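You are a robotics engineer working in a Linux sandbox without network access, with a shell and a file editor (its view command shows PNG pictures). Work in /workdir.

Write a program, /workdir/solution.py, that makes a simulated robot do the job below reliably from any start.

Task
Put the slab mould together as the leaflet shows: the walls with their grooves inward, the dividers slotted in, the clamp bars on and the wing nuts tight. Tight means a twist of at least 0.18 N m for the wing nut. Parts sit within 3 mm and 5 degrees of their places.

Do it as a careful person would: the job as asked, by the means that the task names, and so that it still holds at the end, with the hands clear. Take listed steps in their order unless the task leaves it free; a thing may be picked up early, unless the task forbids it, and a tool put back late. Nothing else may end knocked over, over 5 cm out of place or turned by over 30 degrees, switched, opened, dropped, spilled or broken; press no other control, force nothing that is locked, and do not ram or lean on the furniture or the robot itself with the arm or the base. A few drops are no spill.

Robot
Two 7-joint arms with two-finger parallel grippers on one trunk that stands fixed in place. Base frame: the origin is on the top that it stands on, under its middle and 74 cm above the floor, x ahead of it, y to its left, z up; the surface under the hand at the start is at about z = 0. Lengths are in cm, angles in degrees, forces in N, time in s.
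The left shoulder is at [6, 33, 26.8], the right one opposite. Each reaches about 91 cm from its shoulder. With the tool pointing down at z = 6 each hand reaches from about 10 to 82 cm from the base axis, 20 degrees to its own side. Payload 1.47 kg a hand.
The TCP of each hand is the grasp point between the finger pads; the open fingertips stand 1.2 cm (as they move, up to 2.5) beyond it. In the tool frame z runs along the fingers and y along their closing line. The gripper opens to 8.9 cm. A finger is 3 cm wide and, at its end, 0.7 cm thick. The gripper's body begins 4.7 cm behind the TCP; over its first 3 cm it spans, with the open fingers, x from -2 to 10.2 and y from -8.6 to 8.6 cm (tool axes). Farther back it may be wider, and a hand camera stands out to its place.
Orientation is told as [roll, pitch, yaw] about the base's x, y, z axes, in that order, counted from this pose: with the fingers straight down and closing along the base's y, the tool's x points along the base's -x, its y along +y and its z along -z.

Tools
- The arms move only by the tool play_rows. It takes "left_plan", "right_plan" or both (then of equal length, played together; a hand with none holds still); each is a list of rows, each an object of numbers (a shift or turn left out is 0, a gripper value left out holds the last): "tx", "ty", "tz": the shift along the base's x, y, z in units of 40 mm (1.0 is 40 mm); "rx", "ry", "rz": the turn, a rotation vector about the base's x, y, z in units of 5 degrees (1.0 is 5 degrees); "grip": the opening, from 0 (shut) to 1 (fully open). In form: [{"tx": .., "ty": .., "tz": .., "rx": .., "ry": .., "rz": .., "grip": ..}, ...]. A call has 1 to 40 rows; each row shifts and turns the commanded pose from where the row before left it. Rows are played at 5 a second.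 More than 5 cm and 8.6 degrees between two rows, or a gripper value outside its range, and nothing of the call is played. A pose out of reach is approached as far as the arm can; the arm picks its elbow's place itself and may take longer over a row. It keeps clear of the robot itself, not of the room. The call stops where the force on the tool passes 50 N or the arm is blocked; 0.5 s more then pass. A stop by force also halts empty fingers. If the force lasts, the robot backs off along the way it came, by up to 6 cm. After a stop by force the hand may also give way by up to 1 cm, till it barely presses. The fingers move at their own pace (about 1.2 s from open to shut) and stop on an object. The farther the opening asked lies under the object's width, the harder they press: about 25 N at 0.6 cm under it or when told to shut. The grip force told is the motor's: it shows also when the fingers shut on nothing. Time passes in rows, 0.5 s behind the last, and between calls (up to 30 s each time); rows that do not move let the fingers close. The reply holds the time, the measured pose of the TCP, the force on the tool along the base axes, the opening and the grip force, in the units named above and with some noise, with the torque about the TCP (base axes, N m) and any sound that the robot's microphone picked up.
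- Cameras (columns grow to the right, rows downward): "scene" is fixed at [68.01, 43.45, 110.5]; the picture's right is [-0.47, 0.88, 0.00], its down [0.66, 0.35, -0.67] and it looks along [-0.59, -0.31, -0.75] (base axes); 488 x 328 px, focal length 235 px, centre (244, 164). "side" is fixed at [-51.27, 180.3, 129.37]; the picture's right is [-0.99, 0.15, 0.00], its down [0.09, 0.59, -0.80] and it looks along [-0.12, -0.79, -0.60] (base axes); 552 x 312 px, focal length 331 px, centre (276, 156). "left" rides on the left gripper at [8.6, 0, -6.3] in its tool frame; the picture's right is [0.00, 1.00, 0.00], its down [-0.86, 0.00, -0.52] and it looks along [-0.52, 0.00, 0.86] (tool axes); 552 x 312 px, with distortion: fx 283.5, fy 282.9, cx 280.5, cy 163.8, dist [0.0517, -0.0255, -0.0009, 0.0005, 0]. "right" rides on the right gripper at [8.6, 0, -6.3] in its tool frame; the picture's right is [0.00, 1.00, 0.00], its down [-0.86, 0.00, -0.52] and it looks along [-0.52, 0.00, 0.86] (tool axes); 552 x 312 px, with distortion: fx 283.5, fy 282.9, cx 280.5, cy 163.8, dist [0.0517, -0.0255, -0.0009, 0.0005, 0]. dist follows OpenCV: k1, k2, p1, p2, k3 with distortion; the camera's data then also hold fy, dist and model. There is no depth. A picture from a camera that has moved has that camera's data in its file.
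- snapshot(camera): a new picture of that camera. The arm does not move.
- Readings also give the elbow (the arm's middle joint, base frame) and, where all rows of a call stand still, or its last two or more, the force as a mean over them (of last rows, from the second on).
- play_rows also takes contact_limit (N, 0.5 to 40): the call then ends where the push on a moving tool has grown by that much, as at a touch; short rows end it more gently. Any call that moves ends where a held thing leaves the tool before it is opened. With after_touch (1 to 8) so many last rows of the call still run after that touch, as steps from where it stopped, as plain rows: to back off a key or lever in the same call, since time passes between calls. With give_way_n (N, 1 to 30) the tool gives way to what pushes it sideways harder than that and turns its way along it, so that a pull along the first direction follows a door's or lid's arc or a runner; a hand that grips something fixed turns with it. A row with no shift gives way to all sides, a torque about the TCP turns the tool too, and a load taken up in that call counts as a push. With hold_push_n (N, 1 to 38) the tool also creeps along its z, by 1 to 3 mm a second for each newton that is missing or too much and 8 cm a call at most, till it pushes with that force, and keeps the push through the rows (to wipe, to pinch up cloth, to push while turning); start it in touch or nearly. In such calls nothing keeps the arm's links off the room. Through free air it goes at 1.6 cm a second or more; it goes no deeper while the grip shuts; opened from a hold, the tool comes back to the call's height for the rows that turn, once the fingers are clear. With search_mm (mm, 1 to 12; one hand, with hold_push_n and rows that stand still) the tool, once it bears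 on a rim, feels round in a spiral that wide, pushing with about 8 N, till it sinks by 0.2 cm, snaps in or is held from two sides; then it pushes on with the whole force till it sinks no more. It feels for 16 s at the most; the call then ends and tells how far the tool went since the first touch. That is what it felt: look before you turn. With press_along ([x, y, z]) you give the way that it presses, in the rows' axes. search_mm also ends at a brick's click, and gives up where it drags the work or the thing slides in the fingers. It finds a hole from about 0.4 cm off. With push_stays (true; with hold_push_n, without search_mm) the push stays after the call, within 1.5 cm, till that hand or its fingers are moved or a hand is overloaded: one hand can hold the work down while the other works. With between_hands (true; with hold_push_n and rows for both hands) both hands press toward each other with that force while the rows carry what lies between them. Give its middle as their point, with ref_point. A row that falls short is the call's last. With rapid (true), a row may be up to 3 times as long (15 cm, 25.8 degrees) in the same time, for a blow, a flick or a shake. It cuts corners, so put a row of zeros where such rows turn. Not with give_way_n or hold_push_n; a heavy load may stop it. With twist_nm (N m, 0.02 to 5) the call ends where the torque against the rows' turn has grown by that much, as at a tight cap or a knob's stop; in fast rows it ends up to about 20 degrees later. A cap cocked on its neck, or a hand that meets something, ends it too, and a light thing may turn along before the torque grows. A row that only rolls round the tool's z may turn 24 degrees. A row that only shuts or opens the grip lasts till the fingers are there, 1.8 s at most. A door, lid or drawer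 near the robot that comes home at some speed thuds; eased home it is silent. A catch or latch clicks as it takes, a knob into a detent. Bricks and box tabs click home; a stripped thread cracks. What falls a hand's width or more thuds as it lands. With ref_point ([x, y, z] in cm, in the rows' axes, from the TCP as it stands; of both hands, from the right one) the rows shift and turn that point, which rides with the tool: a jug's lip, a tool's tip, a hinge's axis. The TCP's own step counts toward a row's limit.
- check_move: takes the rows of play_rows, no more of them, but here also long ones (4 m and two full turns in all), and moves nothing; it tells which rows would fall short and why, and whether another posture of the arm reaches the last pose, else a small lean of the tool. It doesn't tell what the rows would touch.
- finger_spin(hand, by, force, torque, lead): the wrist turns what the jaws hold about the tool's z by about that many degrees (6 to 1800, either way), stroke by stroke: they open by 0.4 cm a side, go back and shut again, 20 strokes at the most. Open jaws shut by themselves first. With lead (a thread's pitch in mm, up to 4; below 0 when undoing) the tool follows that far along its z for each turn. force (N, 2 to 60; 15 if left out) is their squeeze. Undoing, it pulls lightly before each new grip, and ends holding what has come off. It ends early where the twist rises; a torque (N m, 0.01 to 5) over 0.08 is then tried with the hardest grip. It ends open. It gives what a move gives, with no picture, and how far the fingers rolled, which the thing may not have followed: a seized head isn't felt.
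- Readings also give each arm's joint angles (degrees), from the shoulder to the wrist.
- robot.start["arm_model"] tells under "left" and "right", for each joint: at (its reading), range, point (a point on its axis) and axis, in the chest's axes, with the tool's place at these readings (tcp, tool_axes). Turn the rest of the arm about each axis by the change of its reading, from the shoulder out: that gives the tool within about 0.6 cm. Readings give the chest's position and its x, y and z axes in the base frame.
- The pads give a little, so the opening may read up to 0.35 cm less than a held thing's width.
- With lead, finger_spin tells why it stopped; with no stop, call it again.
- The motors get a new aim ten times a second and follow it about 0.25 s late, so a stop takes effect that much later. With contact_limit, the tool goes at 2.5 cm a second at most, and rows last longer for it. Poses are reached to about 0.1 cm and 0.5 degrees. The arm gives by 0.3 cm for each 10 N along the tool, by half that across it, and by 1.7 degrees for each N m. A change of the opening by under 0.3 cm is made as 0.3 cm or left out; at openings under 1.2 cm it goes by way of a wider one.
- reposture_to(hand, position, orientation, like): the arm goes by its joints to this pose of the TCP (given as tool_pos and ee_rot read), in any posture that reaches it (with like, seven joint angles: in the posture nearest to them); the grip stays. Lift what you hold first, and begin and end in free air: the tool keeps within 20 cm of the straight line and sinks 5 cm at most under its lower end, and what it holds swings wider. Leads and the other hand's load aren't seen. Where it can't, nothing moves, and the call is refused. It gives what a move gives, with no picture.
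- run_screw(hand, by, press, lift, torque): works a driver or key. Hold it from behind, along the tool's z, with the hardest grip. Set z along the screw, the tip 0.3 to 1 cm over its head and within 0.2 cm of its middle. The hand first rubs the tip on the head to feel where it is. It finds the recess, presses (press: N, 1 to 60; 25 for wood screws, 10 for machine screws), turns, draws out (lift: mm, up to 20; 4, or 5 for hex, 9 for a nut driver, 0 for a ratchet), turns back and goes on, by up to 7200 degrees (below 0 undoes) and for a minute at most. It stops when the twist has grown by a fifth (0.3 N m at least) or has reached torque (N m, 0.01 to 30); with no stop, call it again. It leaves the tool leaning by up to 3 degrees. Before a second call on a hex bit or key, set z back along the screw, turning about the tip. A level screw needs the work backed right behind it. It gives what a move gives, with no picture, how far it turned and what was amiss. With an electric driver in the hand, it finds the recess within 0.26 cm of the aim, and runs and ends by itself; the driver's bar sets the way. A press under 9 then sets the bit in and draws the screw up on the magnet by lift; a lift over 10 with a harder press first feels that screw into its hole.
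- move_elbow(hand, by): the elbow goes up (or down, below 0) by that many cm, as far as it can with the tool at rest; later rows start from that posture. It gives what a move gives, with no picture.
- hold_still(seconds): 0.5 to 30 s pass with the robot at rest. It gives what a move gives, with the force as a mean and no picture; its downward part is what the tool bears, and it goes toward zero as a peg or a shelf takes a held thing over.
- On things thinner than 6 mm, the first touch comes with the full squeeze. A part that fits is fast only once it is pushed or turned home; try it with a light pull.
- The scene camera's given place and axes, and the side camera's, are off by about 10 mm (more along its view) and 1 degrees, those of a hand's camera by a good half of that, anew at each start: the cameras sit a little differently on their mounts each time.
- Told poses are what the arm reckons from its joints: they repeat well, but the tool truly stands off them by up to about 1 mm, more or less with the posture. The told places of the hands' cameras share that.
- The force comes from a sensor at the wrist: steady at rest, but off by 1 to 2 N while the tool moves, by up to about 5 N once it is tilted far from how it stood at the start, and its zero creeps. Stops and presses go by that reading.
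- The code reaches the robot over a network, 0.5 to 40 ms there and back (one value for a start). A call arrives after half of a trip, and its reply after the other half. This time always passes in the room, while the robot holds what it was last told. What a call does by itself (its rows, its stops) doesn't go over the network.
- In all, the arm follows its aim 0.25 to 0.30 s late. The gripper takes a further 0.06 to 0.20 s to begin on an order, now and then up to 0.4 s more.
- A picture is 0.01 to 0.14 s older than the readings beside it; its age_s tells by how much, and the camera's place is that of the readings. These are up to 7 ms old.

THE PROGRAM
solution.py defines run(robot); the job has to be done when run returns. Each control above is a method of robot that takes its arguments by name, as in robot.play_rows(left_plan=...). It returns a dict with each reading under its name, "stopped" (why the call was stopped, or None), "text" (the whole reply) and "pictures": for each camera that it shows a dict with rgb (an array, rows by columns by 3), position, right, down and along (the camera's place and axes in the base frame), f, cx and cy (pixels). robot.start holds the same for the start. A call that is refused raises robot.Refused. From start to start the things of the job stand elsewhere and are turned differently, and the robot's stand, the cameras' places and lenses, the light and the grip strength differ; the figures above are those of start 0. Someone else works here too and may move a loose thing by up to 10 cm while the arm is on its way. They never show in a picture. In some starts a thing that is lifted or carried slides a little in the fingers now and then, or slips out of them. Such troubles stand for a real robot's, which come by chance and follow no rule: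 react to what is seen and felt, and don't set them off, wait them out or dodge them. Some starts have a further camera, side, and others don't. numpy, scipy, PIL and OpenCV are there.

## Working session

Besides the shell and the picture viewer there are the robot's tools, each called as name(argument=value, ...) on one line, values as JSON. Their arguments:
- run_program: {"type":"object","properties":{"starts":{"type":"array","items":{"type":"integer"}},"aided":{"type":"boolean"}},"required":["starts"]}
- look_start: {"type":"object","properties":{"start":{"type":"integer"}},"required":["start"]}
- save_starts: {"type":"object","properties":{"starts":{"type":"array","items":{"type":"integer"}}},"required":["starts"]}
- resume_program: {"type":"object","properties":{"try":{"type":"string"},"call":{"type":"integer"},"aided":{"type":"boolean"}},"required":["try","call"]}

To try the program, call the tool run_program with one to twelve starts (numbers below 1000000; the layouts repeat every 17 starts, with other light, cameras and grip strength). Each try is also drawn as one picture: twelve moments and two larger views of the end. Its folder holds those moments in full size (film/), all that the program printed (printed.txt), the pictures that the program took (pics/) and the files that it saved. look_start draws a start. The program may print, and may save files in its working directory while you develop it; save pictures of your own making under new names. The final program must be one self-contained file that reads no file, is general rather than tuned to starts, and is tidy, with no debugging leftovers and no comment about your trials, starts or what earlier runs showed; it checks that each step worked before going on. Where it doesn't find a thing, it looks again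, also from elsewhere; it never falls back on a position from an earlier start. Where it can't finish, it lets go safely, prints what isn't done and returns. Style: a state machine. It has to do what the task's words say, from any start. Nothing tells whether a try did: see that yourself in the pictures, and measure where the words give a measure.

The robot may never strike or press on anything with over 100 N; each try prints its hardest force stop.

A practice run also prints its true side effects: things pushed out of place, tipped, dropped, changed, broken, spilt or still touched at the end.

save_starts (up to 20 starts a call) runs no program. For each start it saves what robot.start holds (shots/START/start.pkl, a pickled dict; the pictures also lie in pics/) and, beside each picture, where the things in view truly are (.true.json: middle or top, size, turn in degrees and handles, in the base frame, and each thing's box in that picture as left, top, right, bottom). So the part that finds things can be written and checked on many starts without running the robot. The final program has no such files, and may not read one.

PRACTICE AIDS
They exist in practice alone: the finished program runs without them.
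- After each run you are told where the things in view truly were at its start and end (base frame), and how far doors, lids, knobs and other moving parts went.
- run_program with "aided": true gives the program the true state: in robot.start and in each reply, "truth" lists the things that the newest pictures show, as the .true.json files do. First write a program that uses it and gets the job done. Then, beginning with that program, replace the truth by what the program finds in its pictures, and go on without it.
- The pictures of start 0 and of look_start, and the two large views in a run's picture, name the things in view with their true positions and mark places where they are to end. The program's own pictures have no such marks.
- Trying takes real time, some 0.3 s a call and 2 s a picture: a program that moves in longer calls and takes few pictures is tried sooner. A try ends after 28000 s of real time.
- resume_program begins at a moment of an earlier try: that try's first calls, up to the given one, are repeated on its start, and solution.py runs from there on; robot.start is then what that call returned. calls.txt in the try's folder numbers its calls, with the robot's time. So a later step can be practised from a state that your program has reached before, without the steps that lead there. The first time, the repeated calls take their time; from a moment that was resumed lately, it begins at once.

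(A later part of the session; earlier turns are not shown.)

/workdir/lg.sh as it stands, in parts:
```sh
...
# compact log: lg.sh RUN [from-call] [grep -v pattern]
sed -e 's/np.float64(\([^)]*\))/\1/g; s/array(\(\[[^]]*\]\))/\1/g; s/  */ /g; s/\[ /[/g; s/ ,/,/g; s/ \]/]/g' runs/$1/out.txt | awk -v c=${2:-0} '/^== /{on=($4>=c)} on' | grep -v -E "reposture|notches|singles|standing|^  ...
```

View /workdir/tmp/m1.png

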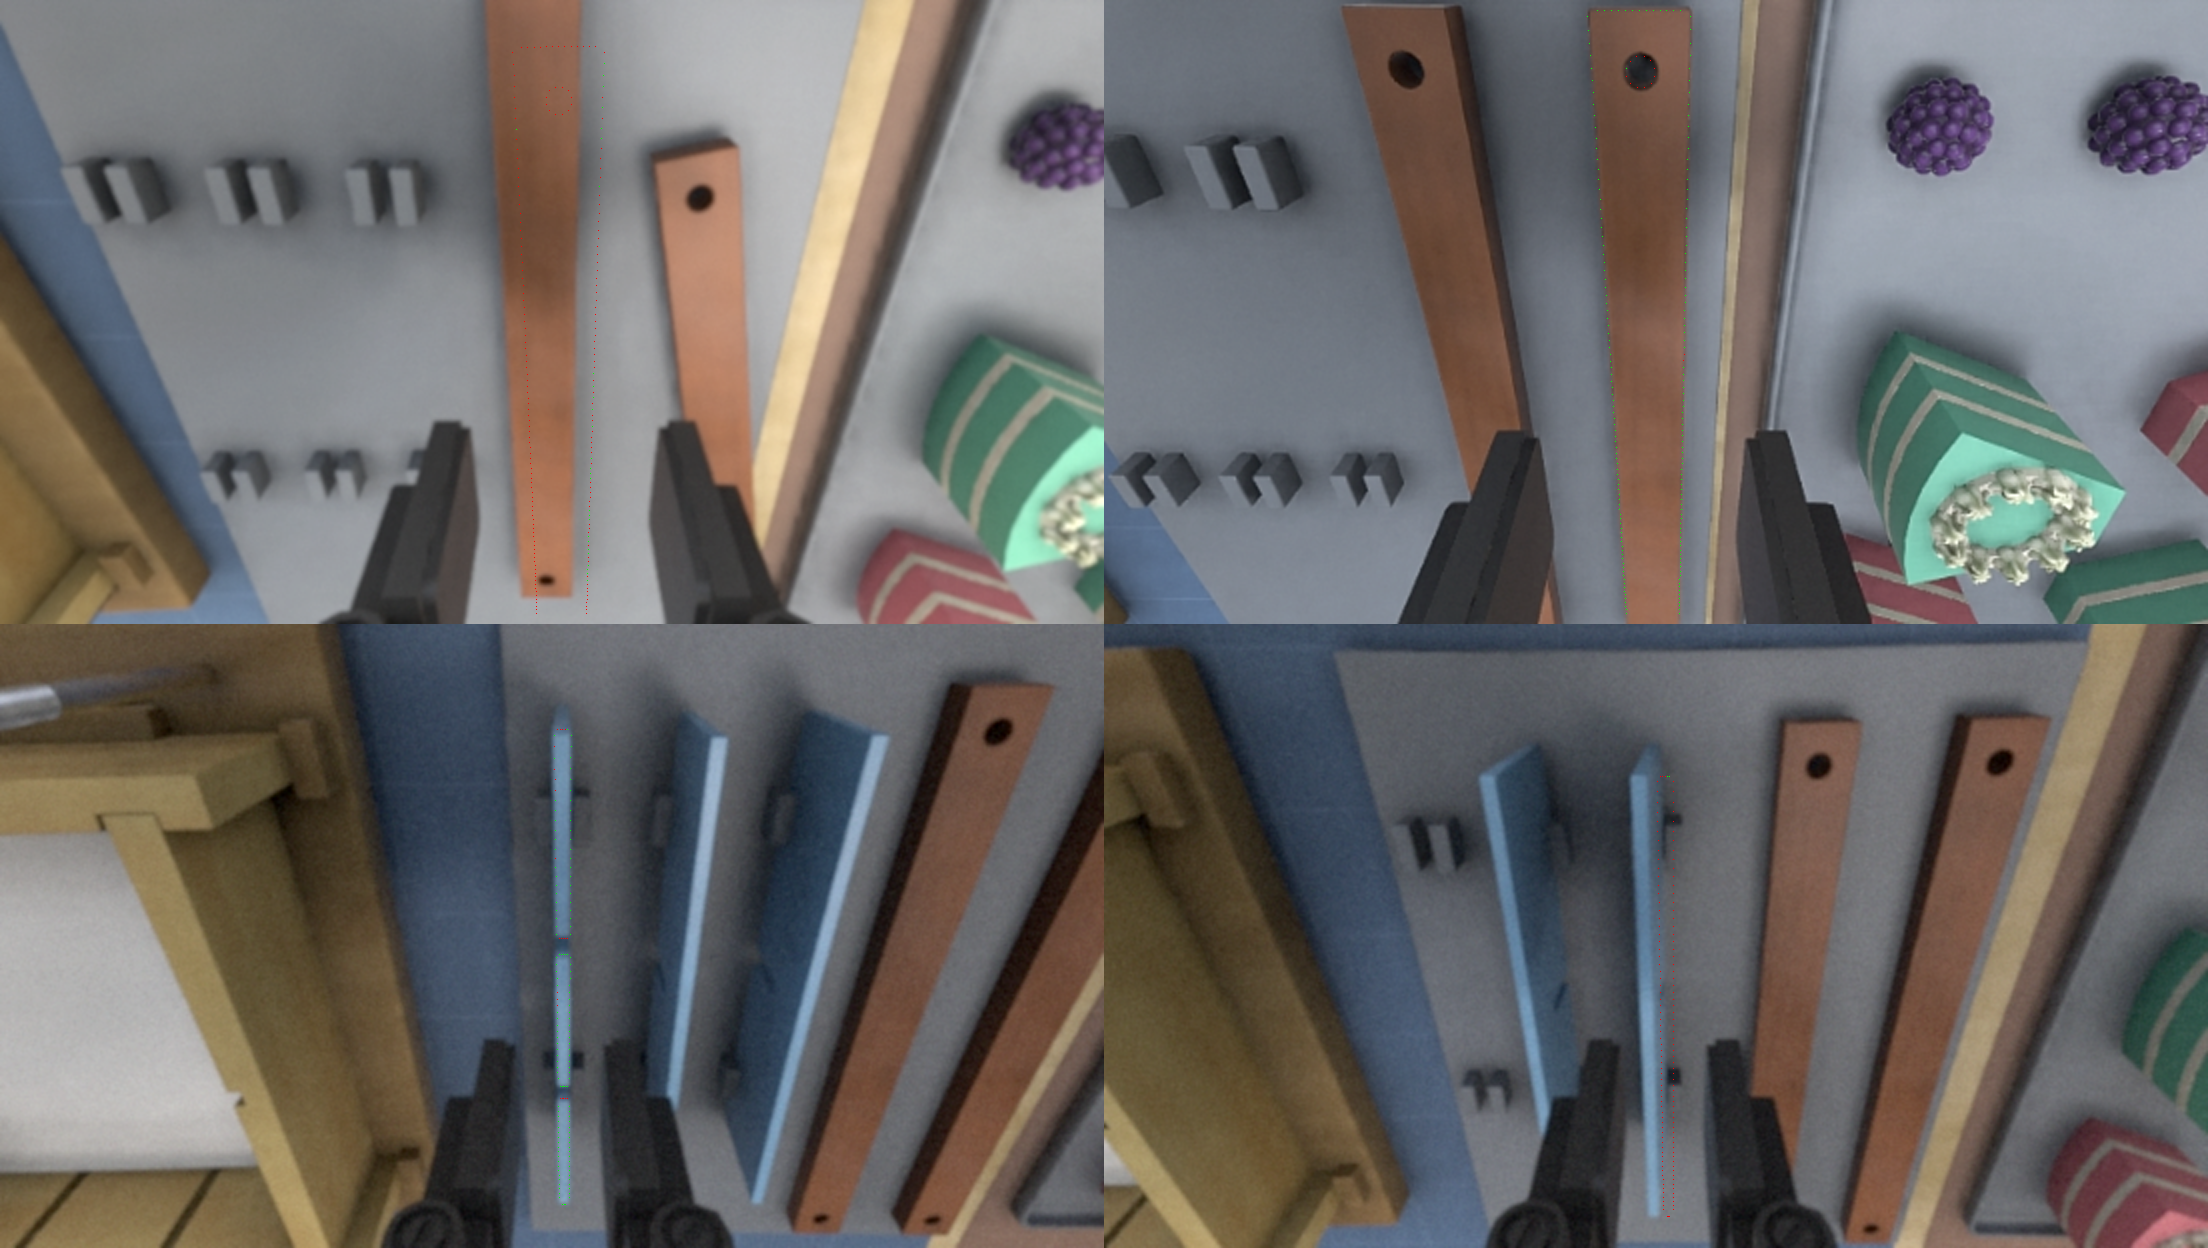

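```bash
cd /workdir && sed -n 170,200p runs/028_start21/out.txt | sed -e 's/array//g; s/np.float64//g; s/  */ /g' | grep -v singles | cut -c1-420; sed -n 270,280p runs/028_start21/calls.txt; sed -n 280,322p runs/028_start21/out.txt | sed -e 's/array//g; s/np.float64//g; s/  */ /g' | grep -v singles | cut -c1-320
```

```text
== line_up call 242 real 514 clock 473.4 shot 48
 refit q 0.95 0.95 [42. 18.] [-0.026 0.059 0. 0. -0. 0.034] [0.002 0.008 0. 0. 0. 0.091]
 mould q 0.98 n 465 [-0.013 0.012 -0. 0.034 0.07 0.137] [0.004 0.005 0.005 0.033 0.033 0.017]
 rest True -0.037 (([ 0.5, -0.1, 0.1]), ([-0.05, 0.02, -0.04]))
 refit q 0.93 0.95 [42. 18.] [ 0.022 -0.006 0. -0. 0. -0.035] [0.003 0.007 0. 0. 0. 0.083]
 mould q 0.69 n 185 [ 0.008 -0.023 0.006 0.019 0.096 -0.132] [0.006 0.009 0.016 0.068 0.05 0.037]
 line up (([-0.04 , 0.001, 0.056]), ([ 0.1 , 0.1 , -0.04]))
 refit q 0.88 0.95 [42. 18.] [-0.002 -0.028 -0. -0. 0. -0.048] [0.003 0.007 0. 0. 0. 0.077]
 mould q 0.73 n 190 [-0.021 0.029 -0.005 0.02 0.014 0.034] [0.005 0.008 0.01 0.053 0.048 0.041]
 line up (([-0.011, 0.011, 0.005]), ([-0.2 , -0. , 0.049]))
== seat call 266 real 548 clock 505.6 shot 51
 peck (0, 0, 0) [0.009 0.001 5.262] -0.05
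 at -0.42 [ 0.009 -0.009 4.582]
 pressed [0. 0.] 0.0 [([ 0. , -0.2, 1.2]), ([-0.01, 0.21, 0.02])]
== let_go call 272 real 564 clock 520.4 shot 51
 press short wall [-5.115 0. 7.475] -0.007 [-0.4 -0.1 1.1]
 TROUBLE the right hand did not arrive: stopped in row 1 (right hand): the force on the tool passed its limit at 50 N (the readings are from after the stop); the commanded pose is now the measured one
 from [ 33.6 -42.2 -6.4 175.4 -5.8 46.9 32.7] goal [ 25.181 -22.484 11.67 ] [ 28.684 -46.563 0. 173.519 0.123 53.228 28.606]
 at right [ 25.24 -22.44 9.44] [ 0. -0.2 -180. ] [ 33.5 -42.4 -6.5 175.5 -5.8 47. 32.7] F [-0.2 0.1 2.7] T [-0.06 0.12 -0.01] w 0.0 21.5
 stops so far: 1, the hardest at 50 N | stopped in row 1 (right hand): the force on the tool passed its limit at 50 N (the readings are from after the stop); the commanded pose is now the measured one
== regroup call 278 real 573 clock 529.6 shot 51
== choose call 279 real 575 clock 533.8 shot 51
== search_wide call 279 real 575 clock 533.8 shot 51
 reposture right [ 62.3 -34.9 -17.7 147. -11.3 60.9 -59. ]
 notches [(0.04), (0.01), (0.04), (0.01)]
 stray 0.58 q 0.00 0.50 overlap 1.34 [30.913 -4.494 4.566] [-0.003 -0.036 0.999] [ 1. 1. 1. 15. 6. 4.]
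 notches [(0.5), (0.01), (0.5), (0.01)]
 stray 0.58 q 1.00 0.88 overlap 0.46 [ 30.42 -22.49 4.555] [ 0.001 -0.004 1. ] [0.03 0.024 0.006 0.556 0.072 0.038]
270 512.1 s play_rows
271 519.3 s play_rows
272 520.4 s play_rows
273 521.8 s play_rows
274 522.9 s play_rows
275 524.5 s play_rows
276 526.0 s play_rows
277 529.0 s play_rows
278 529.6 s play_rows
279 533.8 s play_rows
280 537.5 s play_rows
 notches [(-0.01), 0.13, (-0.01), 0.13]
 stray 0.44 q 0.18 0.22 overlap 1.82 [ 25.973 -40.922 1.135] [-0.051 -0.956 0.29 ] [0.076 0.019 0.025 0.66 0.368 0.322]
 notches [(-0.01), (0.0), (-0.01), (0.0)]
 stray 0.44 q 0.90 0.50 overlap -6.53 [ -7.375 -21.882 9.094] [ 0.028 0.26 -0.965] [0.822 0.295 0.253 1.54 0.377 0.353]
 notches [(-0.0), (-0.01), (-0.0), (-0.01)]
 stray 0.44 q 0.91 0.55 overlap -5.23 [ -8.396 -16.52 7.681] [ 0.017 -0.134 0.991] [0.419 0.13 0.132 1.031 0.23 0.18 ]
 notches [(0.0), (0.0), (-0.0), (-0.0)]
 stray 0.43 q 0.23 0.57 overlap -5.25 [ 12.596 -51.229 11.081] [-0.181 0.074 0.981] [0.008 0.043 0.007 0.963 0.048 0.091]
 notches [(-0.01), (0.15), (-0.01), (0.15)]
 stray 0.43 q 0.72 0.37 overlap 1.18 [ 21.662 -18.544 5.782] [-0.093 0.017 -0.996] [0.1 0.102 0.061 2.457 0.324 0.09 ]
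 find short wall [ 10.4 -41.2 2. ] [(([ -8.396, -16.52 , 7.681]), ([ 0.017, -0.134, 0.991]))]
== choose call 355 real 723 clock 704.0 shot 69
 plan short wall [ -8.396 -16.52 7.681] [('right', ([ 1.5 , -0. , 4.825]), ([ 0., 0., -1.]), (0.9), ([-9., 0., 2.]), 0)] [] None
== hover call 355 real 724 clock 704.0 shot 69
 way right winding 2.0 None
 way right plain 0.8 None
 way right winding 0.8 105
 reposture right [-70.6 -47. 12.6 150. 9.7 75.5 -3.8]
 reposture right [-25. -53.1 9. 147.1 6.6 75. -14.3]
 reposture right [ 16.2 -59.6 8. 144.1 6.6 74.9 -27.7]
 reposture right [ 44. -62.1 4.1 142.6 1.2 74.5 -29.2]
 reposture right [ 90.3 -73.2 5.2 138.6 10.2 76.7 -57.7]
 reposture right [123.7 -77.6 1.5 138.6 0.4 78.3 -53.5]
 reposture right [131.7 -62.8 4.8 145.3 1.7 79.1 -39.3]
 reposture right [126.5 -51.5 7.7 151.4 2.3 74.8 -10.8]
 TROUBLE the right hand did not arrive: it fell short
 from [117.4 -44.2 8.9 157.5 1.3 67.4 29.9] goal [ -9.636 -15.17 16.947] [136.576 -41.331 0. 160.943 -6.554 65.527 50.096]
 at right [ -7.26 -11.84 19.46] [ 4.8 1.7 -91.2] [115.8 -44. 9.5 158.4 1.8 66.6 33.1] F [1.3 0.1 0.4] T [-0.04 0.2 -0.01] w 2.67 0.1
 right hand out of reach, approached as far as the arm can: row 1 (row 1: the arm would meet the robot's body; short by 0.4 cm and 2.0 degrees) | stops so far: 1, the hardest at 50 N
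== regroup call 377 real 760 clock 756.4 shot 69
 reposture left [-64.7 -31.9 -14.9 126.6 -7.7 84.6 8.5]
== choose call 379 real 761 clock 758.2 shot 69
 plan short wall [ -8.396 -16.52 7.681] [('right', ([ 4. , -0. , 4.825]), ([ 0., 0., -1.]), (1.7), ([-9., 0., 2.]), 0)] [] None
== hover call 379 real 762 clock 758.2 shot 69
 way right winding 2.0 3
 reposture right [117.1 -38.5 15. 158.6 3. 62.7 37.6]
 refit q 0.38 0.07 [134. 28.] [ 0.269 -0.142 -0. 0. 0. 0.534] [0.06 0.008 0.03 0. 0. 0.084]
 TROUBLE the short wall is not where it was
== search_near call 383 real 764 clock 762.1 shot 70
 reposture right [120.6 -65.3 4.1 139.7 -0.9 107.8 58.9]
 reposture right [131.8 -68.3 -3.8 140.4 -3.6 107.8 67.9]
 TROUBLE the right hand did not arrive: it fell short
 from [115.1 -68.1 1.8 140.5 1.9 107.6 55. ] goal [ -8.512 -10.617 19.65 ] [122.954 -40.559 0. 156.743 0.004 63.823 31.826]
```

```bash
cd /workdir && cat src/f_find.py; sed -n 1,76p src/f_strays.py
```

```text
# ---------------------------------------------------------------- finding things

def warmth(colours):
    return (colours[..., 0] - colours[..., 2]) / (colours[..., 0] + colours[..., 2] + 10)


def not_brown(colours):
    return -np.clip(warmth(colours), 0, 0.4)


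def paleness(colours):
    high, low = colours.max(-1), colours.min(-1)
    return np.clip(low / (high + 5), 0.55, 0.85) + 0.1 * np.log(low + 20)


def tinted(tint):
    return lambda colours: np.log(np.maximum(colours @ tint.astype(np.float32), 0) + 25)


class TopView:
    """A feature of the pictures, gathered on a level plane."""

    def __init__(self, views, feature, frame, halves, step, hiding=Boxes()):
        self.frame, self.step = frame, step
        self.counts = np.round(np.array(halves) / step).astype(int)
        xs, ys = (np.arange(-count, count + 1) * step for count in self.counts)
        points = frame(np.stack(np.meshgrid(xs, ys, [0.0]), -1)[:, :, 0])
        total, self.weight = np.zeros((2, len(ys), len(xs)), np.float32)
        for view in views:
            pixels = view.project(points)
            rays = view.pose.p - points
            trust = sample(view.free_mask(hiding), pixels) * (30 * rays[..., 2] / (rays * rays).sum(-1)) ** 2
            total += trust * sample(feature(view.colours()), pixels)
            self.weight += trust
        known = self.weight > 0.01
        self.values = total / np.maximum(self.weight, 1e-6)
        self.values[~known] = np.median(self.values[known]) if known.any() else 0

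    def place(self, column, line):
        return self.frame(np.r_[(np.array([column, line]) - self.counts) * self.step, 0])

    def search(self, pairs, angles, count, apart=2.0):
        """Best places for a pattern of patches (x, y, length, width): in each pair the first outshines the second."""
        side = int(np.hypot(*self.counts)) + 1
        border = int(max(max(abs(x), abs(y)) for pair in pairs for x, y, _, _ in pair) / self.step) + 1
        inner, found = 2 * side + 1, []
        for angle in angles:
            turn = spin(angle * Z)[:2, :2]
            warp = np.c_[turn, self.counts - turn @ np.full(2, side + border)]
            turned = cv2.warpAffine(self.values, warp, (inner + 2 * border,) * 2, borderMode=cv2.BORDER_REPLICATE,
                                    flags=cv2.INTER_LINEAR | cv2.WARP_INVERSE_MAP)
            means = {size: cv2.blur(turned, tuple(2 * int(extent / self.step / 2) + 1 for extent in size))
                     for size in {patch[2:] for pair in pairs for patch in pair}}

            def mean(patch):
                left, top = (border + round(at / self.step) for at in patch[:2])
                return means[patch[2:]][top:top + inner, left:left + inner]

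            steps = [mean(bright) - mean(dark) for bright, dark in pairs]
            score = 0.75 * functools.reduce(cv2.min, steps) + 0.25 / len(steps) * sum(steps)
            for _ in range(count):
                _, best, _, at = cv2.minMaxLoc(score)
                cv2.circle(score, at, round(apart / self.step), -9.0, -1)
                centre = self.place(*warp @ np.r_[np.add(at, border), 1])
                found.append((best, Pose(centre, self.frame.R @ spin(angle * Z))))
        best_apart = []
        for score, pose in sorted(found, key=lambda each: -each[0]):
            if all(np.linalg.norm(pose.p - other.p) > apart for _, other in best_apart):
                best_apart.append((score, pose))
                if len(best_apart) == count:
                    break
        return best_apart


def strip_pattern(length, width):
    """A strip that outshines its sides, third by third, and what lies beyond its ends."""
    third, core, flank = length / 3, 0.7 * width, 0.5
    pairs = [((x * third, 0, third, core), (x * third, side * (width / 2 + 0.45), third, flank))
             for x in (-1, 0, 1) for side in (-1, 1)]
    return pairs + [((end * (length / 2 - 0.7), 0, 0.8, core), (end * (length / 2 + 0.7), 0, 0.8, core))
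                    for end in (-1, 1)]


def find_base(views):
    """The base, roughly and up to a quarter turn: a pale square within a brown frame."""
    pairs = [((7 * x, 7 * y) + size, (10.3 * x, 10.3 * y) + size)
             for x, y, size in ((1, 0, (2, 13)), (-1, 0, (2, 13)), (0, 1, (13, 2)), (0, -1, (13, 2)))]
    plan = TopView(views, not_brown, flat(30, 0, FLOOR_TOP), (70, 100), 0.4)
    score, pose = plan.search(pairs, np.arange(0, 90, 3), 1)[0]
    return pose.at_height(0) if score > 0.12 else None


def find_leaflet(views, base):
    """The middle of the leaflet's foot, with y pointing away from the reader."""
    pairs = [((x, 1.2, 13, 1.2), (x, -0.9, 13, 0.8)) for x in (-13.5, 0, 13.5)]
    pairs += [((end * 19, 1.5, 2.4, 2), (end * 23.5, 0.5, 2.4, 2)) for end in (-1, 1)]
    plan = TopView(views, paleness, base, (40, 40), 0.4)
    score, pose = plan.search(pairs, np.arange(0, 360, 1.5), 1)[0]
    return pose if score > 0.05 else None


def leaflet_boxes(foot, left=-22.5, right=22.5):
    """A leaning leaflet with its stand."""
    sheet = Boxes.spanning((left, right, 0, 8, 0, 30)).placed(Pose(R=spin(-26.8 * X)))
    return (sheet + Boxes.spanning((left, right, 12, 20, 0, 27))).placed(foot)


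def wall_boxes(foot):
    """The room's wall behind the leaflet, and its window sill."""
    return Boxes.spanning((-200, 200, 17.5, 40, 0, 150), (-200, 200, 8.5, 20, 29, 37)).placed(foot)


def white_balance(views, base, eye):
    """Learns a camera's colour cast from the mould's white floor."""
    grid = np.linspace(-6, 6, 9)
    points = base(np.stack(np.meshgrid(grid, grid, [FLOOR_TOP]), -1).reshape(-1, 3))
    seen = [np.zeros((0, 3))]
    for view in views:
        if view.eye is eye:
            pixels = view.project(points)[None]
            seen.append(sample(view.rgb, pixels)[sample(view.free_mask(), pixels) > 0.99])
    seen = np.vstack(seen)
    seen = seen[(seen.max(1) < 250) & (seen.min(1) > 60)]
    if len(seen) > 20:
        eye.balance = np.median(seen.mean(1, keepdims=True) / seen, 0).astype(np.float32)


def notch_evidence(views, thing, scenery):
    """How clearly the grooves or slots show that a part would have on its upper side."""
    gaps = thing.outline.gaps
    if not len(gaps):
        return 0.13
    feature = tinted(thing.outline.tint[0])
    blockers = joined(other.boxes for other in scenery if other is not thing)
    points = thing.pose(np.r_[gaps, gaps + 1.2 * X, gaps - 1.2 * X])
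    total = weight = 0.0
    for view in views:
        pixels = view.project(points)
        usable = view.within(pixels) & ~(blockers + view.robot_boxes).hide(points, view.pose.p)
        usable = usable.reshape(3, -1).all(0)
        if usable.any():
            values = sample(feature(view.colours(0.3)), pixels[None]).reshape(3, -1)
            trust = np.linalg.norm(thing.pose.p - view.pose.p) ** -4
            total += trust * (values[1:].mean(0) - values[0])[usable].sum()
            weight += trust * usable.sum()
    return total / weight if weight else 0.0


def right_way_round(views, thing, kinds, axes, scenery):
    """Of the parts that have a thing's shape, half turned or not, the one whose notches show best."""
    poses = [thing.pose] + [thing.pose @ Pose().turned(180 * axis, thing.kind.middle) for axis in axes]
    options = [Thing(kind, pose) for kind in kinds for pose in poses]
    log('    notches', [round(notch_evidence(views, option, scenery), 2) for option in options])
    return max(options, key=lambda option: notch_evidence(views, option, scenery))


LOOSE = (1.0, 1.0, 0.3, 0.3, 1.0, 4.0)


def find_standing(views, kinds, frame, halves, scenery, count):
    """Parts of like shape that stand upright on a level frame."""
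    kind, found = kinds[0], []
    plan = TopView(views, tinted(kind.outlines[0].tint[0]), frame.raised(kind.height), halves, 0.15)
    for score, pose in plan.search(strip_pattern(kind.length, kind.width), np.arange(0, 180, 1.5), count):
        thing = Thing(kind, pose.raised(-kind.height))
        group = Group([thing], LOOSE)
        fit(views, [group], scenery, reaches=FINE)
        log('  standing', kind.name, '%.2f %.2f' % (score, group.quality), thing.pose.p, round(thing.pose.yaw, 1))
        apart = joined(other.boxes for other in scenery).distance(thing.boxes) > -0.1
        if score > 0.15 and group.found and apart:
            found.append(right_way_round(views, thing, kinds, [Z], scenery))
    return found


class Holder:
    """The holder of a row of parts: a plate with pegs, which begins by the rim's width before the first part."""

    def __init__(self, parts, bench, width, rim):
        first = min(parts, key=lambda part: abs(bench.local(part.pose.p)[0]))
        frame = flat(*first.pose.p, heading(first.pose.R[:, 0] * np.sign(first.pose.R[:, 0] @ bench.R[:, 1])))
        away = -np.sign(frame.local(bench.p)[1])
        near, far = -rim * away, (width - rim) * away
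        self.boxes = Boxes.spanning((-17, 11, near, far, -HOLDER_TOP, -0.1)).placed(frame)
        for part in parts:
            half = part.kind.width / 2 + 0.65
            self.boxes += Boxes.spanning(*[(x - 0.75, x + 0.75, -half, half, 0, 1.1) for x in (-5.5, 5.5)]).placed(part.pose)
        self.free_spots = list(frame([(x, y, 0) for x in (-11.5, 0) for y in np.linspace(near, far, 5)[1:-1]]))
        self.beyond = Boxes.spanning((-22, 16, far + 3.5 * away, far + 60 * away, -HOLDER_TOP, 5.4)).placed(frame)


# ---------------------------------------------------------------- finding parts that have fallen or been moved

def anneal(score, start, spread, rounds=12, count=300):
    """The best pose near a start by a narrowing random search; the spread holds 3 shifts and 3 turns."""
    chance = np.random.default_rng(0)
    mean, root = np.zeros(6), np.diag(np.array(spread, float))
    for _ in range(rounds):
        steps = mean + chance.standard_normal((count, 6)) @ root.T
        steps[0] = mean
        turns = Rotation.from_rotvec(steps[:, 3:], degrees=True).as_matrix()
        scores = score(start(steps[:, :3]), start.R @ turns)
        elite = steps[np.argsort(-scores)[:count // 10]]
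        root = np.linalg.cholesky(0.7 * np.cov(elite.T) + 0.3 * root @ root.T + 1e-8 * np.eye(6))
        mean = elite.mean(0)
    return scores.max(), start @ Pose(mean[:3], spin(mean[3:]))


def face_scorer(views, kind, width, depth, blur):
    """Scores poses of a part's middle by how much its upper face, so wide, outshines what lies around it."""
    feature, inset = tinted(kind.outlines[0].tint[0]), min(2 * blur, width / 2)
    images = [cv2.GaussianBlur(feature(view.colours()), (0, 0), 6 * blur) for view in views]
    masks = [view.free_mask() for view in views]
    edge = [(x, side * width / 2, 0, side) for x in np.linspace(-0.45, 0.45, 9) * kind.length for side in (1, -1)]
    edge += [(side * kind.length / 2, y * width, side, 0) for y in (-0.25, 0, 0.25) for side in (1, -1)]
    edge, outward = (np.c_[half, np.zeros(len(edge))] for half in np.hsplit(np.array(edge), 2))
    probes = np.r_[edge - inset * outward, edge + 2 * blur * outward] + depth / 2 * Z

    def score(centres, axes):
        points = centres[:, None] + probes @ axes.transpose(0, 2, 1)
        total = weight = 0.0
        for view, image, mask in zip(views, images, masks):
            pixels = view.project(points)
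            inside, outside = np.hsplit(sample(image, pixels), 2)
            free = np.minimum(*np.hsplit(sample(mask, pixels), 2))
            total, weight = total + free * np.tanh((inside - outside) / 0.3), weight + free
        return (total / (weight + 1)).mean(1)
    return score


ANYHOW = (1.0, 1.0, 1.0, 15.0, 6.0, 4.0)


def find_stray(views, kind, point, radius, scenery):
    """A part near a point that is not yet among the scenery, however it lies; None if there is none."""
    blockers = joined(thing.boxes for thing in scenery)
    feature, trials = tinted(kind.outlines[0].tint[0]), []
    plans = [TopView(views, feature, flat(*point[:2], height), (radius + 12,) * 2, 0.2) for height in np.arange(1, 13, 1.6)]
    for quarter, width, depth in ((0, kind.width, kind.height), (90, kind.height, kind.width)):
        seeds = [seed for plan in plans
                 for seed in plan.search(strip_pattern(kind.length, 0.85 * width), np.arange(0, 180, 3), 4)]
        seeds = [pose.backed(depth / 2) for _, pose in sorted(seeds, key=lambda seed: -seed[0])]
        seeds = [pose for pose in seeds if all(np.linalg.norm((pose.p - thing.middle)[:2]) > 1 for thing in scenery[1:])]
        rough, fine = (face_scorer(views, kind, width, depth, blur) for blur in (0.4, 0.2))
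        for seed in seeds[:10]:
            _, pose = anneal(rough, seed, (1.0, 0.6, 1.0, 20 if width > 2 else 3, 7, 3), 7, 200)
            score, pose = anneal(fine, pose, (0.3, 0.2, 0.3, 8 if width > 2 else 3, 2, 1), 6, 150)
            trials.append((score, (pose @ Pose(R=spin(quarter * X))).backed(kind.height / 2)))
    found = []
    for score, pose in sorted(trials, key=lambda trial: -trial[0])[:6]:
        thing = Thing(kind, pose)
        fit(views, [Group([thing], ANYHOW, pose.backed(-kind.height / 2))], scenery)
        thing = right_way_round(views, thing, [kind], [X, Y, Z], scenery)
        group = Group([thing], ANYHOW, thing.pose.backed(-kind.height / 2))
        fit(views, [group], scenery, reaches=FINE)
        overlap = -(blockers + BENCH).distance(thing.boxes)
        log('   stray %.2f q %.2f %.2f overlap %.2f' % (score, group.quality, group.ends_quality, overlap), thing.middle, thing.pose.R[2], group.spread)
        if group.found and overlap < 0.35:
            thing.views = views
            found.append((score + group.quality, thing))
    return max(found, key=lambda each: each[0])[1] if found else None


# ---------------------------------------------------------------- following a part whose pose is nearly known
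```

```bash
cd /workdir && cat src/f_nuts.py; sed -n 322,360p runs/028_start21/out.txt | sed -e 's/array//g; s/np.float64//g; s/  */ /g' | grep -v singles | cut -c1-250
```

```text
# ---------------------------------------------------------------- finding wing nuts

def goldness(colours):
    red, green, blue = np.moveaxis(colours, -1, 0)
    return np.clip(((np.minimum(red, green) - blue) / (np.maximum(red, green) + 8) - 0.2) / 0.2, 0, 1)


def nearest_views(views, point, blockers, count):
    """The nearest views that show a point."""
    showing = [view for view in views if view.within(view.project(point), 10)
               and not (blockers + view.robot_boxes).hide(point[None], view.pose.p)[0]]
    return sorted(showing, key=lambda view: np.linalg.norm(point - view.pose.p))[:count]


class NutSight:
    """The brass-coloured patches around a point in some views, to be compared with a wing nut's silhouette."""

    SIDE, PITCH = 40, 0.17

    def __init__(self, views, point, blockers):
        self.views = nearest_views(views, point, blockers, 6)
        grid = np.stack(np.meshgrid(*[np.arange(self.SIDE) - (self.SIDE - 1) / 2] * 2), -1)
        self.frames, gold, trust = [], [], []
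        for view in self.views:
            distance = view.pose.local(point)[2]
            centre, scale = view.project(point), self.PITCH * view.focal[0] / distance
            pixels = centre + scale * grid
            self.frames.append((centre, scale))
            gold.append(sample(goldness(view.colours(0.4)), pixels))
            glare = cv2.dilate((view.rgb[..., :2].min(2) > 235) * np.float32(1), np.ones((3, 3)))
            clear = (0.3 * view.free_mask() + 0.7 * view.free_mask(blockers)) * (1 - glare)
            trust.append(sample(clear, pixels) * min(1, 25 / distance))
        self.gold, self.trust = np.array(gold), np.array(trust)

    def silhouettes(self, pose):
        images = np.zeros((len(self.views), 3 * self.SIDE, 3 * self.SIDE), np.float32)
        corners = pose(NUT_PIECES)
        for image, view, (centre, scale) in zip(images, self.views, self.frames):
            for piece in ((view.project(corners) - centre) / scale + self.SIDE / 2) * 3 - 0.5:
                cv2.fillConvexPoly(image, cv2.convexHull((16 * piece).round().astype(np.int32)), 1.0, shift=4)
        return np.array([cv2.resize(image, None, fx=1 / 3, fy=1 / 3, interpolation=cv2.INTER_AREA) for image in images])

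    def weighed(self, images, blur):
        return np.ravel([cv2.GaussianBlur(image, (0, 0), blur) for image in images * self.trust])

    def misfit(self, pose, blur):
        return self.weighed(self.silhouettes(pose) - self.gold, blur)

    def quality(self, pose):
        """Overlap of the silhouettes and the brass colour in and around them."""
        shapes = self.silhouettes(pose)
        near = np.array([cv2.dilate(shape, np.ones((9, 9))) for shape in shapes]) * self.trust
        return float((np.minimum(shapes, self.gold) * near).sum() / max((np.maximum(shapes, self.gold) * near).sum(), 1))

    def without_rims(self, rates, pose, blur):
        """Takes out of the rates what a soft picture could mimic: it makes the brass look thinner."""
        rims = np.array([shape - cv2.erode(shape, None) for shape in self.silhouettes(pose)])
        for alone in np.eye(len(rims), dtype=np.float32):
            rim = self.weighed(rims * alone[:, None, None], blur)
            rates = rates - np.outer(rim, rim @ rates) / (rim @ rim + 1e-3)
        return rates

    def adjust(self, start, doubt, frame=None, blurs=(3, 2, 1.2, 0.8, 0.8, 0.8)):
        """The nut's pose that fits best near a start; the doubt holds 3 shifts and 3 turns in a frame."""
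        probes, total = np.array([0.08] * 3 + [4.0] * 3), np.zeros(6)
        frame = frame or flat(*start(NUT.middle), start.yaw)

        def posed(step):
            return frame @ Pose(step[:3], spin(step[3:])) @ frame.inv() @ start

        for blur in blurs:
            misfit = self.misfit(posed(total), blur)
            rates = np.array([self.misfit(posed(total + probe), blur) - misfit for probe in np.diag(probes)]).T / probes
            if blur < 1:
                rates = self.without_rims(rates, posed(total), blur)
            stiffness = np.maximum(doubt, 1e-3) ** -2 / blur
            total -= np.linalg.solve(rates.T @ rates + np.diag(stiffness), rates.T @ misfit + stiffness * total)
        return posed(total)

    def locate(self, point, height_doubt=1.0):
        """The nut near a point, however it lies, and how well it fits."""
        def resting(middle, yaw, tilt):
            return Pose(middle, spin(yaw * Z) @ spin(tilt * X)).backed(NUT.height / 2)

        point = self.adjust(resting(point, 0, 115), (1, 1, height_doubt, 0, 0, 0), blurs=(5, 4, 4))(NUT.middle)
        starts = [resting(point, yaw, tilt) for tilt in (115, 0) for yaw in range(0, 360, 20)]
        starts = sorted(starts, key=lambda pose: np.linalg.norm(self.misfit(pose, 1.5)))[:5]
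        pose = max((self.adjust(start, (1, 1, height_doubt, 12, 12, 30)) for start in starts), key=self.quality)
        return self.quality(pose), Thing(NUT, pose)


def find_nuts(views, frame, halves, heights, scenery):
    """Wing nuts that are not yet among the scenery, the plainest first."""
    blockers = joined(thing.boxes for thing in scenery)
    peaks, found = [], []
    for height in heights:
        plan = TopView(views, goldness, frame.at_height(height), halves, 0.25, blockers.above(height))
        blobs = cv2.GaussianBlur(plan.values, (0, 0), 3) - cv2.GaussianBlur(plan.values, (0, 0), 10)
        for _ in range(10):
            _, best, _, at = cv2.minMaxLoc(blobs)
            cv2.circle(blobs, at, 9, 0.0, -1)
            peaks.append((best, plan.place(*at)))

    def is_new(point):
        return all(np.linalg.norm(nut.middle - point) > 2.2 for nut in found + list(scenery) if nut.kind is NUT)

    for strength, point in sorted(peaks, key=lambda each: -each[0])[:12]:
        if strength > 0.12 and is_new(point):
            sight = NutSight(views, point, blockers)
            if len(sight.views) >= 2:
                quality, nut = sight.locate(point)
                log('   nut? %.2f q %.2f' % (strength, quality), point, nut.middle, len(sight.views))
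                if quality > 0.55 and is_new(nut.middle) and blockers.distance(nut.boxes) > -0.5:
                    nut.views = sight.views
                    found.append(nut)
    return found
 from [115.1 -68.1 1.8 140.5 1.9 107.6 55. ] goal [ -8.512 -10.617 19.65 ] [122.954 -40.559 0. 156.743 0.004 63.823 31.826]
 at right [ -7.1 -12.49 35.61] [ 0.1 -0.3 -93. ] [124.7 -45.2 -1.3 132.8 -0.8 92.6 36.8] F [ 0.9 -0.1 0.3] T [ 0. 0.14 -0.02] w 2.67 0.0
 right hand out of reach, approached as far as the arm can: row 6 (row 6: the arm would meet the robot's body; short by 2.4 cm and 4.0 degrees) | stops so far: 1, the hardest at 50 N
 way right winding 2.0 14
 TROUBLE the right hand did not arrive: it fell short
 from [124.7 -45.2 -1.3 132.8 -0.8 92.6 36.8] goal [-11.554 -12.304 27.972] [130.724 -41.298 0. 143.381 -0.501 78.31 6.697]
 at right [ -7.08 -12.52 35.61] [ 0. -0.2 -93.1] [124.7 -45.3 -1.3 132.9 -0.8 92.5 36.9] F [1. 0.1 0. ] T [-0.02 0.15 -0.02] w 2.67 0.0
 right hand out of reach, approached as far as the arm can: row 1 (row 1: the arm would meet the robot's body; short by 1.3 cm and 4.0 degrees) | stops so far: 1, the hardest at 50 N
 way right winding 2.0 21
 TROUBLE the right hand did not arrive: it fell short
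 from [124.7 -45.3 -1.3 132.9 -0.8 92.5 36.9] goal [ -8.805 -15.42 30.755] [130.021 -50.259 0. 143.399 0.083 86.977 -9.133]
 at right [ -7.08 -12.51 35.61] [ 0. -0.2 -93.1] [124.7 -45.3 -1.3 132.9 -0.8 92.5 36.9] F [ 1.3 -0.2 0.4] T [ 0.01 0.19 -0.02] w 2.67 0.0
 right hand out of reach, approached as far as the arm can: row 1 (row 1: the arm would meet the robot's body; short by 0.8 cm and 7.0 degrees) | stops so far: 1, the hardest at 50 N
 notches [(-0.04), (0.01), (-0.04), (0.01)]
 stray 0.42 q 0.90 0.69 overlap -5.26 [ -5.98 -12.042 7.689] [ 0.016 0.083 -0.996] [0.055 0.054 0.048 0.499 1.08 0.986]
 notches [(-0.04), (0.01), (-0.04), (0.01)]
 stray 0.42 q 0.90 0.69 overlap -5.26 [ -5.981 -12.041 7.688] [ 0.016 0.083 -0.996] [0.055 0.053 0.047 0.5 1.08 0.984]
 notches [(0.01), (-0.01), (0.01), (-0.01)]
 stray 0.42 q 0.88 0.52 overlap -2.86 [ -8.296 -10.355 5.313] [-0.018 0.111 0.994] [0.099 0.138 0.168 1.027 1.305 0.807]
 notches [(0.01), (-0.01), (0.01), (-0.01)]
 stray 0.41 q 0.95 0.84 overlap -3.47 [ -7.759 -10.735 5.844] [-0.011 0.063 0.998] [0.354 0.431 0.487 2.379 1.302 0.836]
 notches [(-0.01), (0.0), (-0.01), (0.0)]
 stray 0.41 q 0.94 0.85 overlap -4.21 [ -7.15 -11.183 6.463] [-0. -0.011 -1. ] [0.323 0.438 0.46 2.162 1.233 0.92 ]
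 notches [(-0.0), (-0.0), (-0.0), (-0.0)]
 stray 0.40 q 0.89 0.22 overlap -4.71 [ -6.631 -29.696 7.016] [-0.005 -0.027 1. ] [0.375 0.658 0.638 2.949 1.42 1.169]
 find short wall [ -8.396 -16.52 2. ] [(([ -7.759, -10.735, 5.844]), ([-0.011, 0.063, 0.998]))]
== choose call 392 real 780 clock 780.7 shot 71
 plan short wall [ -7.759 -10.735 5.844] [('right', ([-4. , 0. , 4.825]), ([ 0., 0., -1.]), (3.0), ([-9., 0., 2.]), 0)] [] None
== hover call 392 real 780 clock 780.7 shot 71
 way right winding 2.0 25
 TROUBLE the right hand did not arrive: it fell short
 from [124.7 -45.3 -1.3 132.9 -0.8 92.5 36.9] goal [ -7.728 -12.244 30.237] [122.43 -46.728 0. 142.709 1.114 83.648 -14.333]
 at right [ -7.08 -12.51 35.61] [ 0. -0.2 -93.1] [124.7 -45.3 -1.3 132.9 -0.8 92.5 36.9] F [ 1.3 -0.2 0.2] T [ 0.02 0.19 -0.02] w 2.67 0.1
 right hand out of reach, approached as far as the arm can: row 1 (row 1: the arm would meet the robot's body; short by 0.7 cm and 7.0 degrees) | stops so far: 1, the hardest at 50 N
== regroup call 394 real 784 clock 786.3 shot 71
== choose call 395 real 784 clock 787.1 shot 71
 plan short wall [ -7.759 -10.735 5.844] [('right', ([-1.5 , 0. , 4.825]), ([ 0., 0., -1.]), (2.6), ([-9., 0., 2.]), 0)] [] None
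== hover call 395 real 784 clock 787.1 shot 71
 way right winding 2.0 25
```

```bash
cd /workdir && f(){ sed -n $2p runs/028_start$1/out.txt | sed -e 's/array//g; s/np.float64//g; s/  */ /g' | grep -v -E "singles|reposture" | cut -c1-${3:-230}; echo ...; }; f 24 58,72 300; f 24 478,530; f 28 722,745; f 28 940,965
```

```text
== make_room call 117 real 329 clock 261.5 shot 32
 slide [4. 0.022 0. ]
 mould q 1.00 n 413 [-0.064 0.059 0.022 -0.02 0.106 0.037] [0.006 0.003 0.01 0.032 0.049 0.021]
 slid [ 3.5 -0.01 -0.21] (([-7.7, 0.7, 2.2]), ([0.02, 0.12, 0.02]))
 TROUBLE the right hand did not arrive: it fell short
 from [ -5.2 3.6 4.3 147.9 -0.5 29.4 89.2] goal [ 43.57 -33.519 11.529] [ -0.803 -7.049 0. 144.915 -0.026 43.03 88.837]
 at right [ 44.14 -33.5 11.72] [ 0.1 -0.2 90.4] [ -5.1 -6.7 4.3 144.4 1. 42.5 88. ] F [0.2 0.2 0. ] T [-0.04 0.02 -0.01] w 1.36 0.1
 
== regroup call 130 real 386 clock 313.6 shot 33
== choose call 131 real 388 clock 316.7 shot 33
 plan long wall [ 35.938 -10.008 3.202] [('right', ([-1.6 , 0. , 4.825]), ([ 0., 0., -1.]), (0.6), ([ 0. , -8.8, 2. ]), 0)] [] None
== hover call 131 real 389 clock 316.7 shot 33
 refit q 1.00 0.97 [193. 31.] [ 0.075 0.059 -0.023 -0. 0. -0.092] [0.009 0.002 0.014 0. 0. 0.02 ]
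...
 turned 76.6 False deg -90 [ 0.4 3.2 -0.3] [-0.03 0. 0.03] 0.36 
 press wing nut [ 0.008 -0.005 4.573] 0.107 [-0.3 0.6 0.2]
== choose call 751 real 1469 clock 1371.5 shot 88
 plan wing nut [9.343 1.732 0.518] [('left', ([ 0.39 , 1.612, -0.94 ]), ([-0.158, -0.837, 0.524]), (5.1), None, 0), ('right', ([0. , 0. , 3.787]), ([ 0., 0., -1.]), (0.4), ([ -9. , -11. , 8.2]), 150)] [([31.956, 4.839, 9.582])] No
== hover call 751 real 1470 clock 1371.5 shot 88
 refit nut q 0.82 1 (([-0.042, -0.001, -0.001]), ([-0. , -0. , -0.016]))
 relocated [9.255 1.772 0.526] [-0.09 0.057 -0.025] [-0.799 1.912 1.031]
== pick_up call 756 real 1478 clock 1382.9 shot 89
 down True (([-0.051, -0.021, 0.133]), ([0.069, 0.069, 0.053]))
 gripped 2.28 3.550581436477953 (([-0.111, 0.109, -0.337]), ([0.349, 0.067, 0.011]))
 TROUBLE the fingers missed the wing nut
== regroup call 762 real 1485 clock 1393.7 shot 89
== choose call 764 real 1487 clock 1398.6 shot 89
 plan wing nut [9.255 1.772 0.526] [('left', ([ 0.358, 1.676, -0.887]), ([-0.145, -0.856, 0.496]), (8.3), None, 0), ('right', ([0. , 0. , 3.787]), ([ 0., 0., -1.]), (0.4), ([ -9. , -11. , 8.2]), 150)] [([31.962, 4.824, 9.531])] No
== hover call 764 real 1489 clock 1398.6 shot 89
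 refit nut q 0.81 1 (([-0.205, 0.01 , 0. ]), ([-0. , -0. , -1.762]))
 relocated [8.934 1.784 0.553] [-0.211 -0.128 0.067] [ 1.233 -2.017 -10.457]
== pick_up call 767 real 1492 clock 1402.5 shot 90
 down True (([0.024, 0.069, 0.163]), ([ 0.056, -0.083, -0.044]))
 gripped 2.24 3.542936823648955 (([-0.016, 0.159, -0.317]), ([ 0.25 , -0.193, 0.035]))
 TROUBLE the fingers missed the wing nut
== regroup call 773 real 1501 clock 1413.0 shot 90
== choose call 774 real 1503 clock 1417.0 shot 90
 plan wing nut [8.934 1.784 0.553] [('left', ([ 0.368, 1.881, -0.095]), ([-0.151, -0.834, 0.53 ]), (7.6), None, 0), ('right', ([0. , 0. , 3.787]), ([ 0., 0., -1.]), (0.4), ([ -9. , -11. , 8.2]), 150)] [([31.985, 5.15 , 9.267])] No
== hover call 774 real 1505 clock 1417.0 shot 90
 refit nut q 0.64 1 (([-0.359, 0.097, 0.002]), ([-0. , 0. , -4.327]))
 relocated [8.79 1.951 0.573] [-0.263 0.121 0.256] [10.909 -9.843 3.586]
== choose call 777 real 1507 clock 1420.6 shot 91
 plan wing nut [8.79 1.951 0.573] [('left', ([ 0.244, 1.556, -0.493]), ([-0.096, -0.681, 0.726]), (7.8), None, 0), ('right', ([0. , 0. , 3.787]), ([ 0., 0., -1.]), (0.4), ([ -9. , -11. , 8.2]), 150)] [([31.987, 5.238, 9.659])] Non
== hover call 777 real 1509 clock 1420.6 shot 91
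 refit nut q 0.60 1 (([-0.327, 0.075, 0.004]), ([-0. , 0. , -3.848]))
 relocated [8.823 1.918 0.569] [-0.065 0.051 0.013] [-1.603 -3.183 6.242]
== pick_up call 780 real 1511 clock 1424.1 shot 92
 down True (([0.046, 0.071, 0.091]), ([-0.129, 0.288, -0.038]))
 gripped 2.0 3.557955913048648 (([-0.054, 0.201, -0.489]), ([ 0.067, -0.074, -0.117]))
 TROUBLE the fingers missed the wing nut
== regroup call 786 real 1518 clock 1435.4 shot 92
== choose call 787 real 1520 clock 1439.3 shot 92
 plan wing nut [8.823 1.918 0.569] [('left', ([ 0.373, 0.975, -1.245]), ([-0.151, -0.657, 0.739]), (14.2), None, 0), ('right', ([0. , 0. , 3.787]), ([ 0., 0., -1.]), (0.4), ([ -9. , -11. , 8.2]), 150)] [([31.924, 4.998, 10.059])] 
== hover call 787 real 1522 clock 1439.3 shot 92
 refit nut q 0.58 1 (([-0.567, -0.326, 0.005]), ([ 0. , -0. , 0.947]))
 relocated [8.179 1.405 0.823] [-1.218 -0.804 -1.348] [-108.328 17.742 35.538]
== choose call 790 real 1524 clock 1442.9 shot 93
 plan wing nut [41.323 3.469 0.993] [('left', ([-0.804, 0.065, 2.771]), ([ 0.439, -0.542, -0.716]), (3.9), None, 0)] [] [35.93 -7.523 3.276]
== hover call 790 real 1532 clock 1442.9 shot 93
 refit nut q 0.71 1 (([ 0.051, 0.138, -0.001]), ([ 0. , 0. , -0.192]))
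 relocated [41.463 3.762 0.712] [-0.328 -0.206 1.359] [-118.448 20.519 -27.575]
== choose call 794 real 1541 clock 1459.0 shot 94
 plan wing nut [41.463 3.762 0.712] [('left', ([-0.036, 1.724, 0.271]), ([ 0.015, -0.714, 0.7 ]), (1.2), None, 0), ('right', ([0. , 0. , 3.787]), ([ 0., 0., -1.]), (0.4), ([ -9. , -11. , 8.2]), 150)] [([39.999, 5.536, 9.419])] Non
== hover call 794 real 1543 clock 1459.0 shot 94
 refit nut q 0.60 1 (([-0.104, 0.105, 0.002]), ([ 0. , -0. , -0.215]))
...
 press wing nut [-0.004 0.004 4.573] 0.022 [ 0.2 -0.5 0.7]
== choose call 1328 real 2128 clock 2100.0 shot 108
 plan wing nut [8.461 6.166 0.485] [('right', ([-0.324, 2.138, 0.235]), ([-0.11 , -0.974, 0.196]), (1.3), None, 0)] [] [35.899 7.554 3.349]
== hover call 1328 real 2136 clock 2100.0 shot 108
 way right winding 2.0 18
 refit nut q 0.83 1 (([ 0.063, 0.021, -0.001]), ([ 0. , -0. , -0.355]))
 relocated [8.555 6.194 0.456] [ 0.123 0.085 -0.03 ] [ 3.431 -1.846 -5.215]
== pick_up call 1333 real 2149 clock 2118.2 shot 109
 down True (([ 0.013, -0.031, 0.091]), ([-0.11 , 0.385, 0.043]))
 gripped 1.66 3.3550178072864663 (([-0.107, -0.181, -0.399]), ([-0.138, 0.481, -0.057]))
 TROUBLE the wing nut did not come free
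== search_near call 1340 real 2156 clock 2129.8 shot 109
 way right winding 2.0 54
 nut? 0.46 q 0.78 [8.305 5.944 0.9 ] [8.328 5.509 0.556] 4
 nut? 0.46 q 0.70 [ 7.805 -8.806 3. ] [ 7.134 -9.8 0.446] 3
 nut? 0.35 q 0.78 [8.555 5.944 3. ] [8.35 5.513 0.595] 4
 nut? 0.28 q 0.18 [12.305 -8.806 8.5 ] [12.014 -8.04 8.418] 4
 nut? 0.28 q 0.35 [8.305 5.944 8.5 ] [8.075 5.669 7.043] 4
 nut? 0.25 q 0.16 [ 7.555 -5.306 8.5 ] [ 7.503 -5.298 8.748] 3
 nut? 0.20 q 0.31 [20.555 -8.806 8.5 ] [22.079 -8.493 8.358] 2
...
 plan wing nut [ 13.781 -13.124 0.482] [('left', ([-0.173, 2.007, -0.174]), ([ 0.265, -0.856, 0.443]), (1.3), None, 0)] [] [35.917 -2.446 3.349]
== hover call 1708 real 2916 clock 2882.3 shot 135
 way left winding 2.0 56
 refit nut q 0.80 1 (([-0.004, 0.059, -0. ]), ([-0. , -0. , 0.097]))
 relocated [ 13.771 -13.036 0.492] [-0.013 0.098 0.031] [-1.277 -0.182 -0.052]
== pick_up call 1725 real 2942 clock 2925.8 shot 136
 down True (([-0.284, 0.017, -0.859]), ([0.097, 0.005, 0.027]))
 TROUBLE the fingers met something at the wing nut
== regroup call 1729 real 2949 clock 2932.4 shot 136
== choose call 1731 real 2951 clock 2937.3 shot 136
 plan wing nut [ 13.771 -13.036 0.492] [('left', ([-0.247, 1.794, 0.111]), ([ 0.026, -0.877, 0.48 ]), (1.6), None, 0)] [] [35.917 -2.446 3.349]
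== hover call 1731 real 2959 clock 2937.3 shot 136
 way left winding 2.0 21
 refit nut q 0.84 1 (([ 0.015, 0.041, -0.001]), ([-0. , 0. , -0.041]))
 relocated [ 13.802 -13.064 0.492] [ 0.025 -0.033 -0.011] [ 0.67 -0.014 -0.381]
== pick_up call 1734 real 2968 clock 2951.8 shot 137
 down True (([0.044, 0.052, 0.132]), ([-0.135, -0.043, -0.348]))
 gripped 2.94 2.979258243883037 (([ 0.074, 0.042, -0.058]), ([-0.18 , -0.132, -0.347]))
== carry call 1740 real 2975 clock 2962.0 shot 137
== lay_down call 1740 real 2975 clock 2962.0 shot 137
 way left winding 2.0 12
...
```

```bash
cd /workdir && ls runs/028_start17 runs/028_start17/film; cat runs/028_start17/printed.txt; for s in 17 20 23 24; do grep -E "twist" runs/028_start$s/out.txt | awk '$2>0.36{printf "%s ",$2} END{print ""}'; tail -1 runs/028_start$s/out.txt; done; for s in 17 19 23 20 24 28 33; do echo $s; grep -A1 -E "^== line_up" runs/028_start$s/out.txt | grep refit | sed -e 's/  */ /g; s/\[ /[/g' | awk -F'[][]' '{split($4,a," "); printf "%s ",a[1]} END{print ""}'; done
```

```text
runs/028_start17:
calls.txt
film
film.png
out.txt
pics
printed.txt
shots.pkl
solution.py
states.pkl

runs/028_start17/film:
00_0s.png
01_50s.png
02_139s.png
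03_226s.png
04_381s.png
05_585s.png
06_900s.png
07_1110s.png
08_1371s.png
09_1686s.png
10_2301s.png
11_2672s.png
Setback: the wing nut slipped out of the left hand.
The mould is put together.
0.408 0.482 0.383 0.4 0.62 0.605 0.507 0.485 
end 3115 124 setbacks 1
0.465 0.363 0.457 0.378 0.643 0.665 0.448 0.398 
end 3417 124 setbacks 1
0.392 0.442 0.392 0.52 0.56 0.568 0.425 0.507 
end 3067 124 setbacks 2
0.377 0.368 0.363 0.41 0.548 0.573 0.413 0.56 
end 3481 153 setbacks 4
17
-0.027 -0.068 -0.082 0.031 0.006 0.035 0.022 0.015 0.003 
19
0.031 0.049 -0.088 0.941 1.13 1.083 0.937 0.943 0.938 0.055 0.104 
23
-0.084 -0.093 0.063 -0.007 -0.028 -0.014 0.017 -0.076 0.044 
20
-0.102 0.014 0.076 0.006 -0.014 0.022 0.007 -0.002 
24
-0.073 0.073 0.028 -0.01 0.012 -0.036 0.054 0.049 
28
0.084 0.034 0.147 -0. 0.019 0.02 -0.01 -0. 0.011 -0.025 
33
0.104 0.043 -0. -0.014 0.04 -0.007 0.023 -0.009 -0.108 0.02 0.079 0.107 -0.126 -0.132 0.154 
```

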